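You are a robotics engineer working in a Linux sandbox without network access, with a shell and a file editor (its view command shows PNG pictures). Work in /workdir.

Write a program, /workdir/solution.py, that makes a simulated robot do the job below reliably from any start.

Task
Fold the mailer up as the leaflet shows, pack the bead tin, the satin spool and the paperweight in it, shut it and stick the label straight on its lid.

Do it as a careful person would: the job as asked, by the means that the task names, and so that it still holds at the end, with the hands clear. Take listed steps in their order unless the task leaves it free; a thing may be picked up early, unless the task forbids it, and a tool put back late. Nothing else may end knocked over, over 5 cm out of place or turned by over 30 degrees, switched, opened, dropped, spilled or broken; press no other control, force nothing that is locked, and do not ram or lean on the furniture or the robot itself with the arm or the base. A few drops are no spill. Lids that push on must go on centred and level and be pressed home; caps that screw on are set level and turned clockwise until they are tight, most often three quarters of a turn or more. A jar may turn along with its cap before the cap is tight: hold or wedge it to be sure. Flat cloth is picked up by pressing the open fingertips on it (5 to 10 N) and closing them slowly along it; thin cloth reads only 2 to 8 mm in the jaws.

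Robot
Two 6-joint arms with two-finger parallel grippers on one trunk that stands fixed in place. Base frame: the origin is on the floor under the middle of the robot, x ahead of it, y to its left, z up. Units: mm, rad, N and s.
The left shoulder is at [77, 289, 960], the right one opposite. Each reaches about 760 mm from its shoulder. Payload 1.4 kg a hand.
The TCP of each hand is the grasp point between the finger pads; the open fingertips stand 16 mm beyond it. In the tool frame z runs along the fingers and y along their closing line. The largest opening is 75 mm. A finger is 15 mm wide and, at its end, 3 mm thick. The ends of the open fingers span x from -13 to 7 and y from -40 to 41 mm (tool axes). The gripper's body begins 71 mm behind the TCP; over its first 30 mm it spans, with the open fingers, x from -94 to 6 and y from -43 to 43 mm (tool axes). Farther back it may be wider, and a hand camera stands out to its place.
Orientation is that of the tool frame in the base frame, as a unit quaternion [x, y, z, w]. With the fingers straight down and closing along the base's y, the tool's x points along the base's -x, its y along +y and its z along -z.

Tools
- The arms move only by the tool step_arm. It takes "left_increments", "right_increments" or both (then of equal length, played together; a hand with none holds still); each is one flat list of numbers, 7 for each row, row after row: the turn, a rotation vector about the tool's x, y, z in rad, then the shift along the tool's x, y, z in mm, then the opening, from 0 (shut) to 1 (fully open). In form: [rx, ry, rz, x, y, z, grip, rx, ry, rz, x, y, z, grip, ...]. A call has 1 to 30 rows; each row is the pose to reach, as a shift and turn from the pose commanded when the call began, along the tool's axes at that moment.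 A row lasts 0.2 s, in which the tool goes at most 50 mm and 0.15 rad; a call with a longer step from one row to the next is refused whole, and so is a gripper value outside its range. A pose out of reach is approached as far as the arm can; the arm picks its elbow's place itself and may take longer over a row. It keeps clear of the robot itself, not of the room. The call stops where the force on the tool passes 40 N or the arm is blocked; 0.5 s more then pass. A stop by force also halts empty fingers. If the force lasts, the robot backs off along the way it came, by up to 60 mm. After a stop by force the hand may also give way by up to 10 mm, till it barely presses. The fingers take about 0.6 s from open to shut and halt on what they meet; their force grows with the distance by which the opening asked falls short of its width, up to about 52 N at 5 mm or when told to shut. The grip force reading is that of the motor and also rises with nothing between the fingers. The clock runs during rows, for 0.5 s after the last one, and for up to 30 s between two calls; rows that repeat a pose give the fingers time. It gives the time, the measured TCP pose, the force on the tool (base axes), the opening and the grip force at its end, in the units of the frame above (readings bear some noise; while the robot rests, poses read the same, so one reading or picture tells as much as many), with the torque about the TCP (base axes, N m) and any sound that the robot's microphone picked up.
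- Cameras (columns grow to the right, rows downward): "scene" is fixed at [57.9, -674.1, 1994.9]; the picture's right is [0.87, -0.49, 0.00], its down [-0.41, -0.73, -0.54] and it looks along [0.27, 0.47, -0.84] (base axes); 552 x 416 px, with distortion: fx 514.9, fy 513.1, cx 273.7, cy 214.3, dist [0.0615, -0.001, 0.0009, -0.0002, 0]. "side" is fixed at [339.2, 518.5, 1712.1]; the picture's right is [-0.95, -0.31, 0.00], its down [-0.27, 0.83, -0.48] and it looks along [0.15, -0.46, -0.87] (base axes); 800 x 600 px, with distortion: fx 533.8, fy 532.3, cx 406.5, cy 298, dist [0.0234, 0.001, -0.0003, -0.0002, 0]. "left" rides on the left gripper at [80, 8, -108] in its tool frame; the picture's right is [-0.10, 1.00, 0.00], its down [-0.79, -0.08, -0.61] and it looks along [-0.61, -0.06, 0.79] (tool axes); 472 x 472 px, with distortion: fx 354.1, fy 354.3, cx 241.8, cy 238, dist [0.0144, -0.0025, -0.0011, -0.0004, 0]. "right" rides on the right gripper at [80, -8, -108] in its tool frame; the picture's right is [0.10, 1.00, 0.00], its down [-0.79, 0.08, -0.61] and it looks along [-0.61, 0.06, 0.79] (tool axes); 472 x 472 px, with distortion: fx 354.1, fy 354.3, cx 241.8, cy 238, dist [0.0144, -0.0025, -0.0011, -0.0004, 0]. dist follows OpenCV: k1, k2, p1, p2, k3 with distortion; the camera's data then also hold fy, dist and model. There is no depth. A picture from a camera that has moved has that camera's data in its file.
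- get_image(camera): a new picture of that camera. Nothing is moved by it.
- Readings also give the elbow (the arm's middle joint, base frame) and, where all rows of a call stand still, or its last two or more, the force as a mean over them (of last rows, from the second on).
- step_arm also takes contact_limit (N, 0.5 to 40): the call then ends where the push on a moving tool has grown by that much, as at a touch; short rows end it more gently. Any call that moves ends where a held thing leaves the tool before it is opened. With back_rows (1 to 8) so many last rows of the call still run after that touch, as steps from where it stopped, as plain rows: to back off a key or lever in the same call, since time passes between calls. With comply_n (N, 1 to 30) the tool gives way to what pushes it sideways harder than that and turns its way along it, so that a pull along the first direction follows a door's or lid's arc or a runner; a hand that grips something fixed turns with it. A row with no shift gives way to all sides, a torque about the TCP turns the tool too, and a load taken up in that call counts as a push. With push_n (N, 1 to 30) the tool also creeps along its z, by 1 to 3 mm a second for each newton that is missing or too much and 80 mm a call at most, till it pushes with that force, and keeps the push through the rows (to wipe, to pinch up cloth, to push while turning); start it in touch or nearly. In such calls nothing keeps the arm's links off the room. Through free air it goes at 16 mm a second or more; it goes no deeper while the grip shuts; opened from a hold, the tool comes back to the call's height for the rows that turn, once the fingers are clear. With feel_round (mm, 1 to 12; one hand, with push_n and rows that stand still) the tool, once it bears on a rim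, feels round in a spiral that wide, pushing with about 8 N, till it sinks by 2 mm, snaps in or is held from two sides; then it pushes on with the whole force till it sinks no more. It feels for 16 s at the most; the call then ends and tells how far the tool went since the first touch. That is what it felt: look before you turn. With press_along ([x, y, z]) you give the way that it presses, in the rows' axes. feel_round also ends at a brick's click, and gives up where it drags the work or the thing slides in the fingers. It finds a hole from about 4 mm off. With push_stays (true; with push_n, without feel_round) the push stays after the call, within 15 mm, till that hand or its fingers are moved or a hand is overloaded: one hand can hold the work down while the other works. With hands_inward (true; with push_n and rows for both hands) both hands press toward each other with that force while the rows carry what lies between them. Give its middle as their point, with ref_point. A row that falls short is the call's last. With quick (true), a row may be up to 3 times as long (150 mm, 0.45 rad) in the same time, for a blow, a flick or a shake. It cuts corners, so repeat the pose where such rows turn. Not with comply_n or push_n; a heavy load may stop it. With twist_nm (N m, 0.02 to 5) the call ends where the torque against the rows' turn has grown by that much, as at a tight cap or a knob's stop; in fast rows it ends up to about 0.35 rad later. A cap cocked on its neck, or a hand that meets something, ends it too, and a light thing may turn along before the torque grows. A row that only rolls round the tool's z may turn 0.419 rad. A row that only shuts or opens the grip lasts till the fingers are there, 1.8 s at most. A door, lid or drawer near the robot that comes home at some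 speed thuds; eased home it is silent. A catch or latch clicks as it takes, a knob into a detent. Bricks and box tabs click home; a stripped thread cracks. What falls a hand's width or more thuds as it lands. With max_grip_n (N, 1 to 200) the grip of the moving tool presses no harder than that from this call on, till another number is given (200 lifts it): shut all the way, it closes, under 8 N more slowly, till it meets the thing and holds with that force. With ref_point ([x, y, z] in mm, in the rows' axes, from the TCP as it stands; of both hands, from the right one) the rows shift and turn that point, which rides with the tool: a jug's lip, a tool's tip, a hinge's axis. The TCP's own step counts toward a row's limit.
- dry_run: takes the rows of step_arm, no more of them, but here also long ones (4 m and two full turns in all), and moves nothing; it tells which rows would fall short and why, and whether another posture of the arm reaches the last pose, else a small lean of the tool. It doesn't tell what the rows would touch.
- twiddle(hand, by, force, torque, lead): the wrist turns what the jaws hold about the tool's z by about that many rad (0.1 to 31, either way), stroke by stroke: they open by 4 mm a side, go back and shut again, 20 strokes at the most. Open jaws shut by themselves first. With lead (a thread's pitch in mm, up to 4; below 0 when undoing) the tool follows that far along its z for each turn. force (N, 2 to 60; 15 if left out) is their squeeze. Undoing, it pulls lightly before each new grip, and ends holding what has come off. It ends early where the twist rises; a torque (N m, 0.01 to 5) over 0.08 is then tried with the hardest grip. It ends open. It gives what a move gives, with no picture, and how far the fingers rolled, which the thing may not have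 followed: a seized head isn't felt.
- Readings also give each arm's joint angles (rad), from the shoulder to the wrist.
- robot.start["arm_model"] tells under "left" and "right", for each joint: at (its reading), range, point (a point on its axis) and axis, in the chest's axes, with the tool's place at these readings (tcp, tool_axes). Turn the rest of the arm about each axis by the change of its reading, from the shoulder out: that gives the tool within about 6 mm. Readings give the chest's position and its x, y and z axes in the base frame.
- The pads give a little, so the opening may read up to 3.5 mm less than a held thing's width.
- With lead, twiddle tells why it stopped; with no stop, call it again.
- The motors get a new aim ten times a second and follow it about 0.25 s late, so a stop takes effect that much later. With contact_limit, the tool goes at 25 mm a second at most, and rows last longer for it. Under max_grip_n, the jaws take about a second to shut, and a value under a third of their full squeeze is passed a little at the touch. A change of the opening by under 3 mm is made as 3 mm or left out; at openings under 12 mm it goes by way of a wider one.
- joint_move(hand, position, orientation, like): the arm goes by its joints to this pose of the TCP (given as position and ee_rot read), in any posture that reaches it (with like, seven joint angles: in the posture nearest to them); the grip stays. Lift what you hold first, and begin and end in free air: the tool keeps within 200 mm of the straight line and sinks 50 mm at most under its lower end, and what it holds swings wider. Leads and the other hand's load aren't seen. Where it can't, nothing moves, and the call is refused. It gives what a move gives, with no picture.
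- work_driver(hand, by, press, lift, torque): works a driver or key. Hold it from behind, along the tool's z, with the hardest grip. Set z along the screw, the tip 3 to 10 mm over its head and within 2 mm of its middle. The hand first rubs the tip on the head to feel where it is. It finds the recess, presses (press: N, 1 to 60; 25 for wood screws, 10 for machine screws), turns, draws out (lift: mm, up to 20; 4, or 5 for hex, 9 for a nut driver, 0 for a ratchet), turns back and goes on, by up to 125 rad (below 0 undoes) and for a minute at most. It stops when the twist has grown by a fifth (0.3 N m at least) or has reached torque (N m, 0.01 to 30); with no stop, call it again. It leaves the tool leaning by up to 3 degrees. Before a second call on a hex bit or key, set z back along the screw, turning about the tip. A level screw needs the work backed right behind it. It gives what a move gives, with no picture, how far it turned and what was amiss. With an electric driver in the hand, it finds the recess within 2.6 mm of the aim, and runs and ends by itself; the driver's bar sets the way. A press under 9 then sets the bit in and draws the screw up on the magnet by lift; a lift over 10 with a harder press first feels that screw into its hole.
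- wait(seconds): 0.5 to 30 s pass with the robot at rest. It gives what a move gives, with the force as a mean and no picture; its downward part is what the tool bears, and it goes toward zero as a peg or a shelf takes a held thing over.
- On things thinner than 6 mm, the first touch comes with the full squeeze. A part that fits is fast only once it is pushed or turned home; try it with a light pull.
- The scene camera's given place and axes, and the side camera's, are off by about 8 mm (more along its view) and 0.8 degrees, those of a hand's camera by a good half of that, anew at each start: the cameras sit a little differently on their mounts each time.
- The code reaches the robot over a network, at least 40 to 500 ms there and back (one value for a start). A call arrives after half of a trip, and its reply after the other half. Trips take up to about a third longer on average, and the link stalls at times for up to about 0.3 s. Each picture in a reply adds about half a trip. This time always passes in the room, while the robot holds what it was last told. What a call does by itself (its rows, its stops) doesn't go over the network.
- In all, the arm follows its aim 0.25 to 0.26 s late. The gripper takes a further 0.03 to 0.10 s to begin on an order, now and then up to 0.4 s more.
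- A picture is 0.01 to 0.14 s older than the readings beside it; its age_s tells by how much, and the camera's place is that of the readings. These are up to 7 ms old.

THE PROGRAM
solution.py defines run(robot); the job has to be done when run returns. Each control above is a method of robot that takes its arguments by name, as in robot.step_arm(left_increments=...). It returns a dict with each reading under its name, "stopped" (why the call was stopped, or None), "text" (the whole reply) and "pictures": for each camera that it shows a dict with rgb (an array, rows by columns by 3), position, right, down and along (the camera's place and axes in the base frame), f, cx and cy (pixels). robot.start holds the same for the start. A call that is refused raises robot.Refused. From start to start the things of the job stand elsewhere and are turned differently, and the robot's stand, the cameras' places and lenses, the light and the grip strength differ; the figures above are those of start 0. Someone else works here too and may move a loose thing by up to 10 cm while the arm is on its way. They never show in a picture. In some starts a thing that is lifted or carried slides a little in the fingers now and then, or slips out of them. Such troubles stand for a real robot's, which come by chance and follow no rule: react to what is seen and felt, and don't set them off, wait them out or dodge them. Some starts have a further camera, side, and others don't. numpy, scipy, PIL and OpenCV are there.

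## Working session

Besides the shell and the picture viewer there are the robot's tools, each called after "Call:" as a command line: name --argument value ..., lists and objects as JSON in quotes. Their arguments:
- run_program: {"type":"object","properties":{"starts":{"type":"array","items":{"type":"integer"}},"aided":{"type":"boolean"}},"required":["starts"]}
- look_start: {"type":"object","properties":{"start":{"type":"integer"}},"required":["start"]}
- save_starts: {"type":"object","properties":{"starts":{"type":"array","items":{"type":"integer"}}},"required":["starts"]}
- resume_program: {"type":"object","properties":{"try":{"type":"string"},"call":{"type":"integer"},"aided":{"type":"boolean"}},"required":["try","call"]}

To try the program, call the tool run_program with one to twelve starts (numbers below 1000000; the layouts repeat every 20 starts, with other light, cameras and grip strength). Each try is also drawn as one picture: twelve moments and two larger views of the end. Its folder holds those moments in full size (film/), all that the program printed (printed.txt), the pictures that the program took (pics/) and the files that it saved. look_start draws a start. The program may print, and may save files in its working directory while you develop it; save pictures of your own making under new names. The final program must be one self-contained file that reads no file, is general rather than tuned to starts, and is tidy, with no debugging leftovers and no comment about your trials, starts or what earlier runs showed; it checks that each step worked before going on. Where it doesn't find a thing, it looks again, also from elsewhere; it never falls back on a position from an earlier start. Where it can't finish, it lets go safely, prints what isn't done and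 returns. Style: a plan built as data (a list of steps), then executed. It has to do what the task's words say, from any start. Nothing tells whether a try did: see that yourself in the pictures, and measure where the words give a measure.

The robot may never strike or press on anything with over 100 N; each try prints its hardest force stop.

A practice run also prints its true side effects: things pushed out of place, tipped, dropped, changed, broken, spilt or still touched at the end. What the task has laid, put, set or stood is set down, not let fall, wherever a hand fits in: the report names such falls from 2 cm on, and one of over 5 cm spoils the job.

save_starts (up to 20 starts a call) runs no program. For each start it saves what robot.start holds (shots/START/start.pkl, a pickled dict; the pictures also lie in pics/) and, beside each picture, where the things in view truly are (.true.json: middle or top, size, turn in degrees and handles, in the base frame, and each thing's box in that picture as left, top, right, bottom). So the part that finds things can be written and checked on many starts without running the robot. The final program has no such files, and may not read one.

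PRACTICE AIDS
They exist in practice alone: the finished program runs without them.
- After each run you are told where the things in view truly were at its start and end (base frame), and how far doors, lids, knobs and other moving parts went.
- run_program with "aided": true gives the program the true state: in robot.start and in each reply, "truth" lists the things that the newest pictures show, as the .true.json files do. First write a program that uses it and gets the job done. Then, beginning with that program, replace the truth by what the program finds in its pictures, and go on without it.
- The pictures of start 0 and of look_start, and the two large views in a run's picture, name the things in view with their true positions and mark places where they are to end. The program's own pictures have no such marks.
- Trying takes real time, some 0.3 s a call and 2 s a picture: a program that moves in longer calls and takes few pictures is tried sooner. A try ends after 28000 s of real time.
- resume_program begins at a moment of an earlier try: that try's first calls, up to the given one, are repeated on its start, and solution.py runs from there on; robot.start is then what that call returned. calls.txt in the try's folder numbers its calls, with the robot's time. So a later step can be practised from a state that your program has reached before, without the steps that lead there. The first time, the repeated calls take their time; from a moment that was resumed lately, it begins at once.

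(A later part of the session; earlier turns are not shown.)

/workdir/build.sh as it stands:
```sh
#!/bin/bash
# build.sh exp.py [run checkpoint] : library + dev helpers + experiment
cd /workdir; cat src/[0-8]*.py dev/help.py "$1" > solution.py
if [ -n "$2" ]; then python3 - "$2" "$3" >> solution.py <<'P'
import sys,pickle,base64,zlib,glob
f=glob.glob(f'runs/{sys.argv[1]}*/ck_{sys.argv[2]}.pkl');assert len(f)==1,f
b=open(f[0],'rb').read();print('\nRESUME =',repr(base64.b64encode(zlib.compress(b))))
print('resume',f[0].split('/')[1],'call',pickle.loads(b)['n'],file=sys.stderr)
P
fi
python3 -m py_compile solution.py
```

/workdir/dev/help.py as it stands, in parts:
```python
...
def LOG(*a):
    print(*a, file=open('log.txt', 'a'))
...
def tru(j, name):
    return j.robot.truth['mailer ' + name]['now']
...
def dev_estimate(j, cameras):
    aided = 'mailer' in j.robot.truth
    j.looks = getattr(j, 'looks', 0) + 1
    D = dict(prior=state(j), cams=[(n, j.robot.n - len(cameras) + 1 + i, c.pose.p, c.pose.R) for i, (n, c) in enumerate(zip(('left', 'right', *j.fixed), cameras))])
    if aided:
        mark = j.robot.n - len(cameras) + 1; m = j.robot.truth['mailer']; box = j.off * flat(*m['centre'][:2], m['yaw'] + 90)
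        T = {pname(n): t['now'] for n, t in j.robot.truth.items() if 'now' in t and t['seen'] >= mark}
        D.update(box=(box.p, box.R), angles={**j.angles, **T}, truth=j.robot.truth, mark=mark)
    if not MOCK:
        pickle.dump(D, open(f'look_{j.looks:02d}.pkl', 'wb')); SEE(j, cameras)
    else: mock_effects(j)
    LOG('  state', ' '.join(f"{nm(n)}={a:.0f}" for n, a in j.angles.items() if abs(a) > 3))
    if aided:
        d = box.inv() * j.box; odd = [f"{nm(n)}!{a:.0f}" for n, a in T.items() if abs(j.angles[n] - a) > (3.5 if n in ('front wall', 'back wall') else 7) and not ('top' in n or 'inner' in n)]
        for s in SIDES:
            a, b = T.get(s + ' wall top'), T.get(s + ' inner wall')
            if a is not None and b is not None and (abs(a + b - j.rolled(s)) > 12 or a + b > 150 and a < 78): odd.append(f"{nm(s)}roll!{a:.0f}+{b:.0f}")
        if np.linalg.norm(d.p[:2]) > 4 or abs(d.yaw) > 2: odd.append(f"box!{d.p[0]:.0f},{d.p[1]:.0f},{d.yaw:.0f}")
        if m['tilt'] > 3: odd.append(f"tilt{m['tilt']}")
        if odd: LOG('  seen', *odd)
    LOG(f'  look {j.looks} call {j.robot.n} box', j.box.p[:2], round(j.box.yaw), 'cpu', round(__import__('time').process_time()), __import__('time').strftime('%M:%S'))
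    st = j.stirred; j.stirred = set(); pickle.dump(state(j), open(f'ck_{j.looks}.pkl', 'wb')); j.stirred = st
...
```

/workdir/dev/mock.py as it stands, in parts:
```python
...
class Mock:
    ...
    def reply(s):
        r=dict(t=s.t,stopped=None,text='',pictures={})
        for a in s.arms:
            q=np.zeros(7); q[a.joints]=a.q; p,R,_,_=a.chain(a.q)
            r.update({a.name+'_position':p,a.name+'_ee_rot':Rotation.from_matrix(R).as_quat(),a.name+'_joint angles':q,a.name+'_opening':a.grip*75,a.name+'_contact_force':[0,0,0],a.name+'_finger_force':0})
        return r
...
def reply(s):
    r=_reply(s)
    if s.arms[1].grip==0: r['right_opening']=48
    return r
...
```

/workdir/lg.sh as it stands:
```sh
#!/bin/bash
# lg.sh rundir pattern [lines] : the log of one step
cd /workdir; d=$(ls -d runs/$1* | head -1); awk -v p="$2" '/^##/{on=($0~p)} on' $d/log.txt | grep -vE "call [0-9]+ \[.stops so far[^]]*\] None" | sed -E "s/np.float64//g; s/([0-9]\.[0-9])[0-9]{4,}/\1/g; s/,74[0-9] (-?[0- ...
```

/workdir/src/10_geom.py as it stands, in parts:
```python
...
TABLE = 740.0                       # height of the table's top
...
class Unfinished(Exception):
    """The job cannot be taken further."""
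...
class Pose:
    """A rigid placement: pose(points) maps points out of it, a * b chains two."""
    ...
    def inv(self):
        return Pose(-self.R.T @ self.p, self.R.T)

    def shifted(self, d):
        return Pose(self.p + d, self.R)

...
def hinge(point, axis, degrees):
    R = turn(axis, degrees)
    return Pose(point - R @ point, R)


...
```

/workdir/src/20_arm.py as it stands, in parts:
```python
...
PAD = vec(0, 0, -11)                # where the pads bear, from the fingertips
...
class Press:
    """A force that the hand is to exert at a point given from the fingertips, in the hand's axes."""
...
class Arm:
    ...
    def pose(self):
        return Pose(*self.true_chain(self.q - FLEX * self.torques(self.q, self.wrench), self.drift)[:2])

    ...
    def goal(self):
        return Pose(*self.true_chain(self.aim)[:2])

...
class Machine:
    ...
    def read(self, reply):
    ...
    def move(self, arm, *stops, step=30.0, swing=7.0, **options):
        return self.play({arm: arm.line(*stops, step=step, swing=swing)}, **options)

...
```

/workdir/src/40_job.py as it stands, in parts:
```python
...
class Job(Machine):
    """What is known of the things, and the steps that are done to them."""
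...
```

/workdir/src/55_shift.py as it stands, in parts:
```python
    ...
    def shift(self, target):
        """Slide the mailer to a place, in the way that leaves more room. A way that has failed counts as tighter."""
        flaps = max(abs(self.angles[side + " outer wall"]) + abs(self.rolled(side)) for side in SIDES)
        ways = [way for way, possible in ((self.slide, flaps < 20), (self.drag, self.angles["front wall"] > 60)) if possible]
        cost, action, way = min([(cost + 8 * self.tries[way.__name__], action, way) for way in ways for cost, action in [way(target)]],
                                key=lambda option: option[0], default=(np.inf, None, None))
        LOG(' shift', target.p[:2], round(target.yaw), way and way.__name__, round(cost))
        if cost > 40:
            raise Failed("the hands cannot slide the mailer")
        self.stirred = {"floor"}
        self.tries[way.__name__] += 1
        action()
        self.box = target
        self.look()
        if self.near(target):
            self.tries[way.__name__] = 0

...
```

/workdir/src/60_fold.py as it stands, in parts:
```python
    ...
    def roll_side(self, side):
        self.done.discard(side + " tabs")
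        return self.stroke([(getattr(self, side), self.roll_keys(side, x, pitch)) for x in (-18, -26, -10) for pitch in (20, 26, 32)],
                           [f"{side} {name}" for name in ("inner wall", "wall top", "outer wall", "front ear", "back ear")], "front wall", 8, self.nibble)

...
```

```bash
cd /workdir; grep -E "^## roll|  look" runs/087_start26/log.txt | grep -A2 "roll the right side 0" | cut -c1-80; grep -h "nib\|seat" runs/087_start24/log.txt | tail -8 | sed -E 's/M[0-9,-]+ -?[0-9]+ t[0-9]+//' | cut -c1-140; for d in runs/084*; do grep -A400 "## raise the back wall 0" $d/log.txt | grep -m1 state; done
cat > dev/x1.py <<'E'

def tabs(j, tag, arm, side='right'):
    T = j.robot.truth; g = lambda n: (T['mailer %s %s' % (side, n)]['now'], '' if 'mailer %s %s' % (side, n) in j.robot.fresh else '?')
    B = j.box.inv(); (w, a), (i, b), (o, c) = g('wall top'), g('inner wall'), g('outer wall')
    LOG(f"T {tag} wt{w}{a} iw{i}{b} sum{w+i:.1f} ow{o}{c} op{arm.opening} ff{j.reply[arm.name+'_finger_force']} at{B(arm.pose.p)} f{B.R @ arm.felt}".replace('[ ', '[').replace('  ', ' '))
def mv(j, arm, *stops, **k):
    try: return j.move(arm, *stops, **k)
    except Slipped: LOG('T slipped'); return ''
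def nibble(j, arm):
    tabs(j, 'before', arm); top = arm.goal
    for f in (4, 6, 7.9, 12, 20, 200):
        mv(j, arm, 0.0, Press(), *[arm.goal] * 8, max_grip_n=f); tabs(j, f'grip{f}', arm)
    for f in (7.9, 12, 18):
        mv(j, arm, 15.0, *[arm.goal] * 4); mv(j, arm, Press(), top.shifted(10 * Z), top.shifted(10 * Z), step=4); tabs(j, 'open', arm)
        mv(j, arm, 0.0, *[arm.goal] * 8, max_grip_n=f); tabs(j, f'grip{f}', arm)
        for d in (4, 8, 12, 16):
            mv(j, arm, Press(-d * Z), *[arm.goal] * 4); tabs(j, f' down{d}', arm)
            if arm.pose.p[2] < TABLE + 18: break
        mv(j, arm, Press(), *[arm.pose] * 2)
    mv(j, arm, 14.0, *[arm.goal] * 4, max_grip_n=200); tabs(j, 'end', arm)
    raise Unfinished('exp')
Job.nibble = nibble
def experiment(j):
    j.tries = Counter(j.tries); j.cameras = []
    j.roll_side('right')[1]()
E
```

```text
## roll the right side 0 call 477
  look 20 call 491 box [380.1  61.5] 0 cpu 176 14:30
  look 21 call 528 box [379.5  61.4] 1 cpu 182 15:59
519 nib 0 0 ff55.8 l at[-17.9 84.  31. ] err[0.1 5. 1.2] felt[0.6 -0.9 -1.4] op8.6 |  Lwt=73.0 Rfe=87.6 Liw=107.1 Row=76.3 Rwt=53.1 Riw=65.7
520 nib 0 8 ff55.6 l at[-16.5 83.9 32.8] err[1.6 4.9 3. ] felt[0.3 -1. -9.4] op8.6 |  
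521 nib 8 8 ff31.1 l at[-26.6 85.4 19.9] err[-8.5  6.4 -10. ] felt[-0.8 0.3 -3.8] op8.9 |  Lwt=77.9 Rfe=86.2 Liw=102.5 Row=68.7 Riw=63.7
522 nib 8 0 ff31.5 l at[-28.2 86.3 18.8] err[-1.6 0.9 -1.1] felt[1. -0.3 -1.2] op8.9 |  
523 nib 11 0 ff0.1 l at[-27.4 85.8 19.2] err[0.8 -0.5 0.4] felt[0.5 -0.1 -1.2] op10.9 |  fw=85.2 Liw=101.2 Row=65.8
524 nib 14 0 ff0.1 l at[-27.3 85.8 19.8] err[0.2 0. 0.6] felt[0.1 0. -0.3] op13.9 |  
538 seat l at[1.2 81.2 67.9] err[-1.3 -1.5 1.9] felt[0.4 -0.2 -0.4] op0.0 |  fw=86.6 Lwt=80.7 Liw=98.6 bw=87.6 lid=0.6
539 seated l at[3. 79.8 69.4] err[0.5 -2.9 3.4] felt[ 0.4  0.1 -19. ] op0.0 |  fw=88.1 Lwt=90.3 Liw=90.1
  state fw=88 bw=58? Rfe=-13 Rbe=16
  state fw=72 bw=88? Lfe=-3 Rfe=-13 Rbe=18?
  state fw=70 bw=90? Lfe=-4 Lbe=-15 Rfe=-11?
```

```bash
cd /workdir; ./build.sh dev/x1.py 087_start26 20
```

```text
resume 087_start26 call 491
```

Call:
resume_program --try "087_start26" --call 491 --aided true

```text
start 26: the program ran to its end; ended at 1369 s after 34 calls; force stops 0; side effects: order box front is still touched; order box right side is still touched; order box right inner is still touched; picture: runs/088_start26/film.png
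truly, at the start (base frame, mm): mailer middle [431.0, 43.0, 741.0], turned -72.0 degrees; bead tin middle [420.0, -307.0, 758.0], turned -87.0 degrees; mailer inside top [435.0, 44.0, 743.0], turned -72.0 degrees; satin spool middle [332.0, -303.0, 758.0], turned -87.0 degrees; paperweight middle [508.0, -298.0, 758.0], turned -81.0 degrees; label middle [429.0, 353.0, 815.0], turned -101.0 degrees; order picking board middle [420.0, -302.0, 744.0], turned -87.0 degrees; mailer right front ear middle [384.0, -86.0, 741.0], turned to -0.0 degrees (shut 90.0, open 0.0); label feeder middle [466.0, 346.0, 777.0], turned -101.0 degrees; mailer right inner wall middle [489.0, -138.0, 741.0], turned to 0.0 degrees (shut 90.0, open 0.0); mailer right wall top middle [478.0, -105.0, 741.0], turned to 0.0 degrees (shut 90.0, open 0.0); mailer right outer wall middle [468.0, -72.0, 741.0], turned to -0.0 degrees (shut 90.0, open 0.0); mailer front wall middle [350.0, 17.0, 741.0], turned to 0.0 degrees (shut 90.0, open 0.0); mailer left inner wall middle [374.0, 223.0, 741.0], turned to 0.0 degrees (shut 90.0, open 0.0); mailer left wall top middle [385.0, 190.0, 741.0], turned to 0.0 degrees (shut 90.0, open 0.0); mailer right back ear middle [544.0, -36.0, 741.0], turned to 0.0 degrees (shut 90.0, open 0.0)
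truly, at the end (base frame, mm): mailer middle [376.0, 41.0, 741.0], turned -88.0 degrees; bead tin middle [420.0, -307.0, 758.0], turned -87.0 degrees; mailer inside top [380.0, 41.0, 743.0], turned -88.0 degrees; satin spool middle [332.0, -303.0, 758.0], turned -87.0 degrees; paperweight middle [508.0, -298.0, 758.0], turned -81.0 degrees; label middle [429.0, 353.0, 815.0], turned -101.0 degrees; mailer right front ear middle [347.0, -45.0, 773.0], turned to 90.0 degrees (shut 90.0, open 0.0); mailer right inner wall middle [379.0, -38.0, 776.0], turned to 103.7 degrees (shut 90.0, open 0.0); mailer right outer wall middle [379.0, -48.0, 773.0], turned to 90.1 degrees (shut 90.0, open 0.0); mailer right wall top middle [379.0, -44.0, 806.0], turned to 70.3 degrees (shut 90.0, open 0.0); mailer left front ear middle [341.0, 123.0, 773.0], turned to 93.9 degrees (shut 90.0, open 0.0); mailer front wall middle [320.0, 39.0, 773.0], turned to 86.4 degrees (shut 90.0, open 0.0); mailer right back ear middle [410.0, -43.0, 772.0], turned to 89.6 degrees (shut 90.0, open 0.0); mailer left back ear middle [403.0, 128.0, 772.0], turned to 87.0 degrees (shut 90.0, open 0.0); mailer left outer wall middle [372.0, 161.0, 742.0], turned to 0.7 degrees (shut 90.0, open 0.0); mailer right lid wing middle [431.0, -58.0, 857.0], turned to -0.8 degrees (shut 90.0, open 0.0)
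truly, parts that move: mailer right front ear turns from 90 (shut) to 0 (open) degrees: -0 at the start, -36.2 to 157.3 on the way, 90 at the end; mailer right inner wall turns from 90 (shut) to 0 (open) degrees: 0 at the start, 0 to 111.1 on the way, 103.7 at the end; mailer right wall top turns from 90 (shut) to 0 (open) degrees: 0 at the start, -0.8 to 99.2 on the way, 70.3 at the end; mailer right outer wall turns from 90 (shut) to 0 (open) degrees: -0 at the start, -3.3 to 90.4 on the way, 90.1 at the end; mailer front wall turns from 90 (shut) to 0 (open) degrees: 0 at the start, 0 to 150.4 on the way, 86.4 at the end; mailer left inner wall turns from 90 (shut) to 0 (open) degrees: 0 at the start, 0 to 0.8 on the way, 0.7 at the end; mailer left wall top turns from 90 (shut) to 0 (open) degrees: 0 at the start, -0.7 to 0.1 on the way, -0.6 at the end; mailer right back ear turns from 90 (shut) to 0 (open) degrees: 0 at the start, -52.4 to 150.4 on the way, 89.6 at the end
EXC
```

```bash
cd /workdir; d=$(ls -d runs/088* | head -1); grep -E "^T |heard|Error" $d/log.txt | cut -c1-150
```

```text
T before wt84.2 iw80.5 sum164.7 ow90.4 op18.3 ff33.5 at[-24.7 -79.6 31.9] f[1.7 2.7 -3.9]
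T grip4 wt84.0 iw81.8 sum165.8 ow89.5 op18.6 ff5.4 at[-24.1 -79.6 31.9] f[1.  0.5 -1.6]
T grip6 wt84.0 iw81.8 sum165.8 ow89.5 op18.6 ff6.1 at[-24.1 -79.6 31.9] f[1.  0.5 -1.6]
T grip7.9 wt84.0 iw81.9 sum165.9 ow89.5 op18.6 ff5.5 at[-24. -79.7 31.9] f[1.  0.5 -1.6]
T grip12 wt83.2 iw82.9 sum166.1 ow89.6 op18.3 ff8.2 at[-24. -79.7 31.9] f[1.  0.5 -1.8]
T grip20 wt79.0 iw88.1 sum167.1 ow90.4 op17.1 ff19.2 at[-23.9 -79.6 31.9] f[1.  0.5 -1.6]
T grip200 wt68.9 iw111.1 sum180.0 ow90.2 op9.0 ff21.6 at[-23.7 -83.7 31.8] f[1.2 1.4 -2.8]
T open wt73.6 iw98.3 sum171.9 ow89.3 op15.0 ff1.0 at[-24.7 -81.9 33.4] f[-0.7 0.  1.8]
T grip7.9 wt70.2 iw103.3 sum173.5 ow90.4 op12.9 ff5.9 at[-24.8 -82.  33.5] f[-0.8 0.  1.8]
T down4 wt70.2 iw103.5 sum173.7 ow90.3 op12.9 ff5.9 at[-24.1 -81.2 34.2] f[-1.3 -0.1 -1.8]
T down8 wt70.2 iw103.6 sum173.8 ow90.3 op12.9 ff4.9 at[-24. -80.1 34.5] f[-1.3 -0.1 -5.7]
T down12 wt70.3 iw103.6 sum173.9 ow90.2 op12.9 ff5.5 at[-23.7 -79.8 34.1] f[-1.7 -0.3 -9.4]
```

```bash
cd /workdir; tail -5 runs/088_start26/log.txt | cut -c1-250
python3 - <<'E'
import re
s=open('dev/x1.py').read()
i=s.index('def nibble'); k=s.index('Job.nibble')
s=s[:i]+'''def entered(j): return tru(j, 'right wall top') > 72.3 and tru(j, 'right wall top') + tru(j, 'right inner wall') > 178
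def nibble(j, arm):
    def hold(tag, n=8, op=0.0, **k): mv(j, arm, op, *[arm.goal] * n, **k); tabs(j, tag, arm)
    mv(j, arm, 0.0, Press(), *[arm.goal] * 8, max_grip_n=200); tabs(j, 'full', arm)
    for f in (20, 10, 6, 4, 2, 1): hold(f'ease{f}', max_grip_n=f)
    if not entered(j):
        hold('open', 4, 14.0)
        for f in (7.5, 9, 11, 13, 15, 18, 22, 27, 35):
            hold(f'ramp{f}', max_grip_n=f)
            if entered(j): break
    hold('end', 6, 14.0, max_grip_n=200)
    raise Unfinished('exp')
'''+s[k:]
open('dev/x1.py','w').write(s)
E
./build.sh dev/x1.py 087_start26 20
```

```text
           ~~~~~~~~~^^^^^^^^^^^^^^^^^^^^^^^^^^^^^^^^^^^^^^^^^^^^^^^^^^^^^^^^^^^^
  File "solution.py", line 441, in play
    raise Failed(f"the arm stopped short: {self.reply['stopped'] or 'out of reach'}")
<run_path>.Failed: the arm stopped short: out of reach

resume 087_start26 call 491
```

Call:
resume_program --try "087_start26" --call 491 --aided true

```text
start 26: the program ran to its end; ended at 1384 s after 39 calls; force stops 0; side effects: order box front is still touched; order box right side is still touched; order box right inner is still touched; picture: runs/089_start26/film.png
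truly, at the start (base frame, mm): mailer middle [431.0, 43.0, 741.0], turned -72.0 degrees; bead tin middle [420.0, -307.0, 758.0], turned -87.0 degrees; mailer inside top [435.0, 44.0, 743.0], turned -72.0 degrees; satin spool middle [332.0, -303.0, 758.0], turned -87.0 degrees; paperweight middle [508.0, -298.0, 758.0], turned -81.0 degrees; label middle [429.0, 353.0, 815.0], turned -101.0 degrees; order picking board middle [420.0, -302.0, 744.0], turned -87.0 degrees; mailer right front ear middle [384.0, -86.0, 741.0], turned to -0.0 degrees (shut 90.0, open 0.0); label feeder middle [466.0, 346.0, 777.0], turned -101.0 degrees; mailer right inner wall middle [489.0, -138.0, 741.0], turned to 0.0 degrees (shut 90.0, open 0.0); mailer right wall top middle [478.0, -105.0, 741.0], turned to 0.0 degrees (shut 90.0, open 0.0); mailer right outer wall middle [468.0, -72.0, 741.0], turned to -0.0 degrees (shut 90.0, open 0.0); mailer front wall middle [350.0, 17.0, 741.0], turned to 0.0 degrees (shut 90.0, open 0.0); mailer left inner wall middle [374.0, 223.0, 741.0], turned to 0.0 degrees (shut 90.0, open 0.0); mailer left wall top middle [385.0, 190.0, 741.0], turned to 0.0 degrees (shut 90.0, open 0.0); mailer right back ear middle [544.0, -36.0, 741.0], turned to 0.0 degrees (shut 90.0, open 0.0)
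truly, at the end (base frame, mm): mailer middle [376.0, 41.0, 742.0], turned -88.0 degrees; bead tin middle [420.0, -307.0, 758.0], turned -87.0 degrees; mailer inside top [380.0, 41.0, 743.0], turned -88.0 degrees; satin spool middle [332.0, -303.0, 758.0], turned -87.0 degrees; paperweight middle [508.0, -298.0, 758.0], turned -81.0 degrees; label middle [429.0, 353.0, 815.0], turned -101.0 degrees; mailer right front ear middle [348.0, -45.0, 773.0], turned to 89.7 degrees (shut 90.0, open 0.0); mailer right inner wall middle [379.0, -37.0, 776.0], turned to 101.4 degrees (shut 90.0, open 0.0); mailer right outer wall middle [380.0, -47.0, 773.0], turned to 90.1 degrees (shut 90.0, open 0.0); mailer right wall top middle [380.0, -44.0, 806.0], turned to 71.3 degrees (shut 90.0, open 0.0); mailer left front ear middle [341.0, 123.0, 773.0], turned to 93.8 degrees (shut 90.0, open 0.0); mailer front wall middle [320.0, 39.0, 773.0], turned to 86.6 degrees (shut 90.0, open 0.0); mailer right back ear middle [410.0, -43.0, 772.0], turned to 89.7 degrees (shut 90.0, open 0.0); mailer left back ear middle [403.0, 128.0, 772.0], turned to 87.0 degrees (shut 90.0, open 0.0); mailer left outer wall middle [371.0, 161.0, 742.0], turned to 0.7 degrees (shut 90.0, open 0.0); mailer right lid wing middle [431.0, -57.0, 857.0], turned to -0.8 degrees (shut 90.0, open 0.0)
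truly, parts that move: mailer right front ear turns from 90 (shut) to 0 (open) degrees: -0 at the start, -0 to 91.5 on the way, 89.7 at the end; mailer right inner wall turns from 90 (shut) to 0 (open) degrees: 0 at the start, 0 to 110.8 on the way, 101.4 at the end; mailer right wall top turns from 90 (shut) to 0 (open) degrees: 0 at the start, 0 to 99.3 on the way, 71.3 at the end; mailer right outer wall turns from 90 (shut) to 0 (open) degrees: -0 at the start, -0 to 90.4 on the way, 90.1 at the end; mailer front wall turns from 90 (shut) to 0 (open) degrees: 0 at the start, 0 to 91.2 on the way, 86.6 at the end; mailer left inner wall turns from 90 (shut) to 0 (open) degrees: 0 at the start, 0 to 0.7 on the way, 0.7 at the end; mailer left wall top turns from 90 (shut) to 0 (open) degrees: 0 at the start, -0.7 to 0 on the way, -0.6 at the end; mailer right back ear turns from 90 (shut) to 0 (open) degrees: 0 at the start, 0 to 90.1 on the way, 89.7 at the end
EXC
```

```bash
cd /workdir; d=$(ls -d runs/089* | head -1); grep -E "^T |heard|Error" $d/log.txt | cut -c1-150
```

```text
T full wt69.5 iw110.6 sum180.1 ow90.2 op8.4 ff51.0 at[-23.6 -83.5 31.4] f[0.9 1.2 -1.9]
T ease20 wt69.5 iw110.5 sum180.0 ow90.3 op8.7 ff22.1 at[-23.6 -83.5 31.4] f[0.9 1.2 -1.9]
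T ease10 wt69.7 iw110.4 sum180.1 ow90.3 op9.0 ff11.0 at[-23.6 -83.5 31.3] f[1.1 1.3 -2.4]
T ease6 wt69.8 iw110.3 sum180.1 ow90.3 op9.3 ff5.2 at[-23.4 -83.7 31.3] f[1.1 1.3 -2.3]
T ease4 wt69.8 iw110.2 sum180.0 ow90.3 op9.3 ff5.7 at[-23.4 -83.7 31.3] f[1.1 1.3 -2.3]
T ease2 wt69.9 iw110.2 sum180.1 ow90.3 op9.3 ff5.9 at[-23.4 -83.7 31.3] f[1.1 1.3 -2.3]
T ease1 wt70.8 iw109.3 sum180.1 ow90.3 op9.3 ff5.1 at[-23.5 -83.6 31.2] f[1.2 1.4 -2.7]
T open wt72.0 iw100.1 sum172.1 ow90.1 op14.7 ff2.1 at[-23.2 -81.1 31.7] f[1.  0.8 -1.9]
T ramp7.5 wt69.2 iw110.8 sum180.0 ow90.3 op9.0 ff10.9 at[-23.5 -83.6 31.2] f[0.8 1.3 -2.1]
T ramp9 wt69.2 iw110.8 sum180.0 ow90.3 op9.0 ff11.2 at[-23.4 -83.6 31.2] f[0.8 1.3 -2.1]
T ramp11 wt69.2 iw110.8 sum180.0 ow90.3 op9.0 ff11.3 at[-23.4 -83.6 31.2] f[0.8 1.3 -2.1]
T ramp13 wt69.3 iw110.8 sum180.1 ow90.3 op9.0 ff11.4 at[-23.4 -83.6 31.2] f[0.8 1.3 -2.1]
T ramp15 wt69.3 iw110.7 sum180.0 ow90.3 op9.0 ff11.5 at[-23.4 -83.6 31.2] f[0.8 1.3 -2.1]
T ramp18 wt69.3 iw110.8 sum180.1 ow90.3 op9.0 ff19.4 at[-23.3 -83.7 31.2] f[0.7 1.3 -2. ]
T ramp22 wt69.3 iw110.8 sum180.1 ow90.3 op9.0 ff19.8 at[-23.3 -83.7 31.2] f[0.7 1.3 -2. ]
T ramp27 wt69.3 iw110.8 sum180.1 ow90.3 op8.7 ff25.0 at[-23.3 -83.7 31.2] f[0.7 1.3 -2. ]
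T ramp35 wt69.3 iw110.8 sum180.1 ow90.3 op8.7 ff29.7 at[-23.3 -83.8 31.2] f[0.7 1.3 -2. ]
T end wt71.3 iw101.4 sum172.7 ow90.1 op14.1 ff2.2 at[-22.7 -81.3 31.5] f[0.4 0.7 -1.2]
```

```bash
cd /workdir; grep -m2 "reach" runs/088_start26/log.txt | cut -c1-420
python3 - <<'E'
import re
s=open('dev/x1.py').read()
i=s.index('def nibble'); k=s.index('Job.nibble')
s=s[:i]+'''def nibble(j, arm):
    def hold(tag, n=8, op=0.0, **k): mv(j, arm, op, *[arm.goal] * n, **k); tabs(j, tag, arm)
    mv(j, arm, 0.0, Press(), *[arm.goal] * 6, max_grip_n=200); tabs(j, 'full', arm)
    hold('ease', 4, max_grip_n=4)
    for f, g in ((0, 4), (4, 4), (4, 4), (7, 4), (7, 4), (7, 10), (9, 10), (9, 16)):
        at = Pose(arm.pose.p, arm.goal.R)
        rock = [at * hinge(PAD, Y, a) for a in (6, -6, 6, -6, 0)]
        mv(j, arm, 0.0, Press(-f * Z), *rock, swing=3, max_grip_n=g); tabs(j, f'rock{f},{g}', arm)
        if arm.pose.p[2] < TABLE + 12: break
    mv(j, arm, Press(), *[Pose(arm.pose.p, arm.goal.R)] * 2)
    hold('end', 6, 14.0, max_grip_n=200)
    raise Unfinished('exp')
'''+s[k:]
open('dev/x1.py','w').write(s)
E
./build.sh dev/x1.py 087_start26 20
```

```text
   call 525 ["right hand out of reach, approached as far as the arm can: row 1 (row 1: the arm would meet the robot's body; short by 7.0 mm and 0.017 rad)"] None
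    raise Failed(f"the arm stopped short: {self.reply['stopped'] or 'out of reach'}")resume 087_start26 call 491
```

Call:
resume_program --try "087_start26" --call 491 --aided true

```text
start 26: the program ran to its end; ended at 1381 s after 33 calls; force stops 0; side effects: order box front is still touched; order box right side is still touched; picture: runs/090_start26/film.png
truly, at the start (base frame, mm): mailer middle [431.0, 43.0, 741.0], turned -72.0 degrees; bead tin middle [420.0, -307.0, 758.0], turned -87.0 degrees; mailer inside top [435.0, 44.0, 743.0], turned -72.0 degrees; satin spool middle [332.0, -303.0, 758.0], turned -87.0 degrees; paperweight middle [508.0, -298.0, 758.0], turned -81.0 degrees; label middle [429.0, 353.0, 815.0], turned -101.0 degrees; order picking board middle [420.0, -302.0, 744.0], turned -87.0 degrees; mailer right front ear middle [384.0, -86.0, 741.0], turned to -0.0 degrees (shut 90.0, open 0.0); label feeder middle [466.0, 346.0, 777.0], turned -101.0 degrees; mailer right inner wall middle [489.0, -138.0, 741.0], turned to 0.0 degrees (shut 90.0, open 0.0); mailer right wall top middle [478.0, -105.0, 741.0], turned to 0.0 degrees (shut 90.0, open 0.0); mailer right outer wall middle [468.0, -72.0, 741.0], turned to -0.0 degrees (shut 90.0, open 0.0); mailer front wall middle [350.0, 17.0, 741.0], turned to 0.0 degrees (shut 90.0, open 0.0); mailer left inner wall middle [374.0, 223.0, 741.0], turned to 0.0 degrees (shut 90.0, open 0.0); mailer left wall top middle [385.0, 190.0, 741.0], turned to 0.0 degrees (shut 90.0, open 0.0); mailer right back ear middle [544.0, -36.0, 741.0], turned to 0.0 degrees (shut 90.0, open 0.0)
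truly, at the end (base frame, mm): mailer middle [375.0, 40.0, 742.0], turned -88.0 degrees; bead tin middle [420.0, -307.0, 758.0], turned -87.0 degrees; mailer inside top [379.0, 40.0, 744.0], turned -88.0 degrees; satin spool middle [332.0, -303.0, 758.0], turned -87.0 degrees; paperweight middle [508.0, -298.0, 758.0], turned -81.0 degrees; label middle [429.0, 353.0, 815.0], turned -101.0 degrees; mailer right front ear middle [346.0, -46.0, 773.0], turned to 89.5 degrees (shut 90.0, open 0.0); mailer right inner wall middle [377.0, -42.0, 776.0], turned to 99.0 degrees (shut 90.0, open 0.0); mailer right outer wall middle [377.0, -49.0, 774.0], turned to 89.6 degrees (shut 90.0, open 0.0); mailer left front ear middle [341.0, 122.0, 773.0], turned to 93.9 degrees (shut 90.0, open 0.0); mailer right wall top middle [377.0, -46.0, 806.0], turned to 80.3 degrees (shut 90.0, open 0.0); mailer right back ear middle [407.0, -45.0, 773.0], turned to 89.5 degrees (shut 90.0, open 0.0); mailer front wall middle [319.0, 38.0, 773.0], turned to 87.3 degrees (shut 90.0, open 0.0); mailer left back ear middle [402.0, 127.0, 773.0], turned to 87.0 degrees (shut 90.0, open 0.0); mailer left outer wall middle [372.0, 160.0, 743.0], turned to 0.7 degrees (shut 90.0, open 0.0); mailer back wall middle [429.0, 41.0, 775.0], turned to 89.8 degrees (shut 90.0, open 0.0)
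truly, parts that move: mailer right front ear turns from 90 (shut) to 0 (open) degrees: -0 at the start, -0 to 91.5 on the way, 89.5 at the end; mailer right inner wall turns from 90 (shut) to 0 (open) degrees: 0 at the start, 0 to 110.6 on the way, 99 at the end; mailer right wall top turns from 90 (shut) to 0 (open) degrees: 0 at the start, 0 to 99.3 on the way, 80.3 at the end; mailer right outer wall turns from 90 (shut) to 0 (open) degrees: -0 at the start, -0 to 90.4 on the way, 89.6 at the end; mailer front wall turns from 90 (shut) to 0 (open) degrees: 0 at the start, 0 to 91.1 on the way, 87.3 at the end; mailer left inner wall turns from 90 (shut) to 0 (open) degrees: 0 at the start, 0 to 0.7 on the way, 0.7 at the end; mailer left wall top turns from 90 (shut) to 0 (open) degrees: 0 at the start, -0.7 to 0 on the way, -0.6 at the end; mailer right back ear turns from 90 (shut) to 0 (open) degrees: 0 at the start, 0 to 90.1 on the way, 89.5 at the end
EXC
```

```bash
cd /workdir; d=$(ls -d runs/090* | head -1); grep -E "^T |heard|Error|Failed" $d/log.txt | cut -c1-150
```

```text
T full wt69.4 iw110.6 sum180.0 ow90.3 op8.7 ff46.0 at[-23.8 -83.4 31.4] f[1.6 1.5 -3.1]
T ease wt69.7 iw110.3 sum180.0 ow90.3 op9.3 ff8.2 at[-23.8 -83.5 31.4] f[1.5 1.5 -3. ]
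   call 515 ['heard: click, click'] None
T rock0,4 wt79.8 iw100.5 sum180.3 ow90.1 op9.6 ff6.0 at[-23.1 -84.9 32.3] f[-0.2 0.4 -0.1]
T rock4,4 wt79.9 iw100.5 sum180.4 ow89.9 op9.6 ff6.3 at[-21.5 -84.6 31. ] f[-0.9 -0.2 -3.1]
T rock4,4 wt79.9 iw100.4 sum180.3 ow89.9 op9.3 ff5.6 at[-21.1 -84.7 29.3] f[-1. -0.2 -2.3]
T rock7,4 wt80.0 iw100.3 sum180.3 ow89.7 op9.3 ff6.3 at[-19. -84.2 26.4] f[-1.7 -0.5 -4.4]
T rock7,4 wt80.1 iw100.3 sum180.4 ow90.0 op9.3 ff5.9 at[-16.8 -84.1 23.6] f[-1.8 -0.5 -4.5]
T rock7,10 wt80.1 iw100.2 sum180.3 ow90.0 op9.3 ff9.5 at[-16.1 -84.1 21.2] f[-1.4 -0.5 -4.6]
T rock9,10 wt80.2 iw100.2 sum180.4 ow90.0 op9.3 ff9.5 at[-14.9 -84.1 18.9] f[-1. -0.6 -7.8]
T rock9,16 wt80.2 iw100.1 sum180.3 ow89.9 op9.0 ff14.6 at[-14.9 -83.2 17.1] f[-0.6 -0.4 -7.7]
T end wt80.3 iw99.0 sum179.3 ow89.6 op14.1 ff0.1 at[-14.9 -83.9 17.2] f[-0.6 -0.2 1.1]
```

```bash
cd /workdir; F='s/M[0-9,-]+ -?[0-9]+ t[0-9]+//; s/ (r|l) at/ /; s/felt/f/; s/err/e/'; ./lg.sh 087_start20 'left back ear 0' 60 | grep -vE "^ (best_key|option|state)" | tail -9 | sed -E "$F" | cut -c1-200; echo; ./lg.sh 087_start21 'right back ear 0' 60 | grep -vE "^ (best_key|option|state)"| tail -9 | sed -E "$F" | cut -c1-200; echo;  ./lg.sh 087_start24 'paperweight 0' 30 | grep -E "item|solid|best" | cut -c1-200;  ./lg.sh 087_start21 'square the back wall 0' 30 | tail -8 | sed -E "$F"| cut -c1-260
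```

```text
 shift [400. 60.] 10 slide 0
 pin right [-15. -160. 3.8] 60.0 [-0.7 0.7 0.3] [-0.2 0.2 -1. ] twist 0.79 (38, 'right lid wing')
 push left back ear 150 [(10.4), inf] 10.9 ('left back ear', (0, 0), (12.7)) ('left', ((4.3), 'left lid wing'), 'slant', [10, 6, 2, 7, 2, 2, 2, 6])
315 pin [-11.9 -161.4 3.7] e[3.1 -1.4 -0. ] f[-0.4 0.2 -12. ] op59.5 | M401,68 7 
317 [-19] [76.3 121.3 3.8] e[-1.2 -0.4 -2.4] f[0.2 -0.2 -0.2] | M401,68 7 
321 [48] [33.4 120.6 18.1] e[10.9 5.8 5. ] f[-0.3 -4.5 -4.6] |  Low=-3.2 Lbe=35.8 Row=3.0
322 [48] [29.3 117.3 16.4] e[11.1 5.6 5.5] f[-0.2 -4.7 -4.8] |  Low=-4.9 Lbe=42.3
327 [150] [27.9 48. 12.9] e[-1. -4.1 0.8] f[1.6 0.1 0.2] | M399,66 7 Low=0.0 Lbe=144.2 bw=66.6 Row=-0.0
329 off | M400,67 7 Liw=1.0 Lbe=67.1

 push right back ear 150 [(62.7), (15.6)] 16.2 ('right back ear', (0, 0), (12.5)) ('right', ((3.8), 'right inner wall'), 'slant', [26, 2, 2, 2, 2, 2, 2, 2])
 shift [423. 150.] 0 slide 0
 pin left [15. 185. 3.8] 60.0 [-0.5 -0.8 0.3] [-0.1 -0.2 -1. ] twist 0.83 (41, 'left back ear')
 push right back ear 150 [(76.3), (25.0)] 25.4 ('right back ear', (0, 0), (12.7)) ('right', ((-1.2), 'right lid wing'), 'slant', [25, 45, 10, 2, 2, 2, 2, 2])
317 pin [17.2 188.6 3.8] e[2.2 3.6 0. ] f[-0.3 -0.5 -12.5] op59.7 | M435,145 -4 bw=89.9
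319 [-26] [76.8 -121.4 3.7] e[-3. -2.1 -6.3] f[0.5 0.7 0.1] | M435,145 -4 
323 [45] [37.3 -118.8 15.8] e[14.4 3.5 11.2] f[-2.4 0.9 -1.4] |  Low=1.2 Row=-4.4 Rbe=8.5 Riw=1.0 Rlidwg=1.5 Rwt=2.2
325 [68] [26. -108.1 16.1] e[22. -4.4 14.6] f[-0. 5.8 -6.2] |  
330 off | M412,175 -14 Low=0.1 Row=-0.4 Rbe=45.9 Rlidwg=53.0 Rwt=1.1

 best_key 0.0 left [-56.2 -0. 42. ] [0. 1. 0. 1. -0. 0.1 0.1 0. -1. ]
 item paperweight 0.22 ('err', array([0.2, 0.4]), (-21.0))
 item satin spool 0.65 ('err', array([-1.6, -0.6]), (-12.0))
 item bead tin 0.2 ('err', array([-1.1, 2.5]), (-12.0))
 best_key 1.0 right [190.4 -137.3 15. ] [-0.8 -0.5 -0.3 -0.5 0.9 0. 0.3 0.1 -1. ]
 solid paperweight 0.45 [463.3 -143.5 767. ] 20.5 ('err', array([3.5, -1. ]), (-0.5))
!! square the back wall the arm stopped short: stopped in row 1 (right hand): the force on the tool passed its limit at 40 N (the readings are from after the stop); the commanded pose is now
 call 553 ['left hand out of reach, approached as far as the arm can: row 17 (row 17: joint 4 at its end (1 is at the shoulder); short by 8.0 mm and 0.052 rad)'] None
 call 554 ['left hand out of reach, approached as far as the arm can: row 3 (row 3: joint 4 at its end (1 is at the shoulder); short by 13.0 mm and 0.087 rad)'] None
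 call 555 ['left hand out of reach, approached as far as the arm can: row 3 (row 3: joint 4 at its end (1 is at the shoulder); short by 10.0 mm and 0.07 rad)'] None
 call 556 ['left hand out of reach, approached as far as the arm can: row 3 (row 3: joint 4 at its end (1 is at the shoulder); short by 5.0 mm and 0.035 rad)'] None
 resync [0.8 0.4 0.6] [-1. -0.6 0.4]
 resync [-1.1 0.5 0.1] [-1.8 -1.7 0.3]
 state fw=86 bw=83 lid=7 Lfe=88 Lbe=89 Rfe=86 Rbe=88 Rwt=14 Riw=14 Rlidwg=53
```

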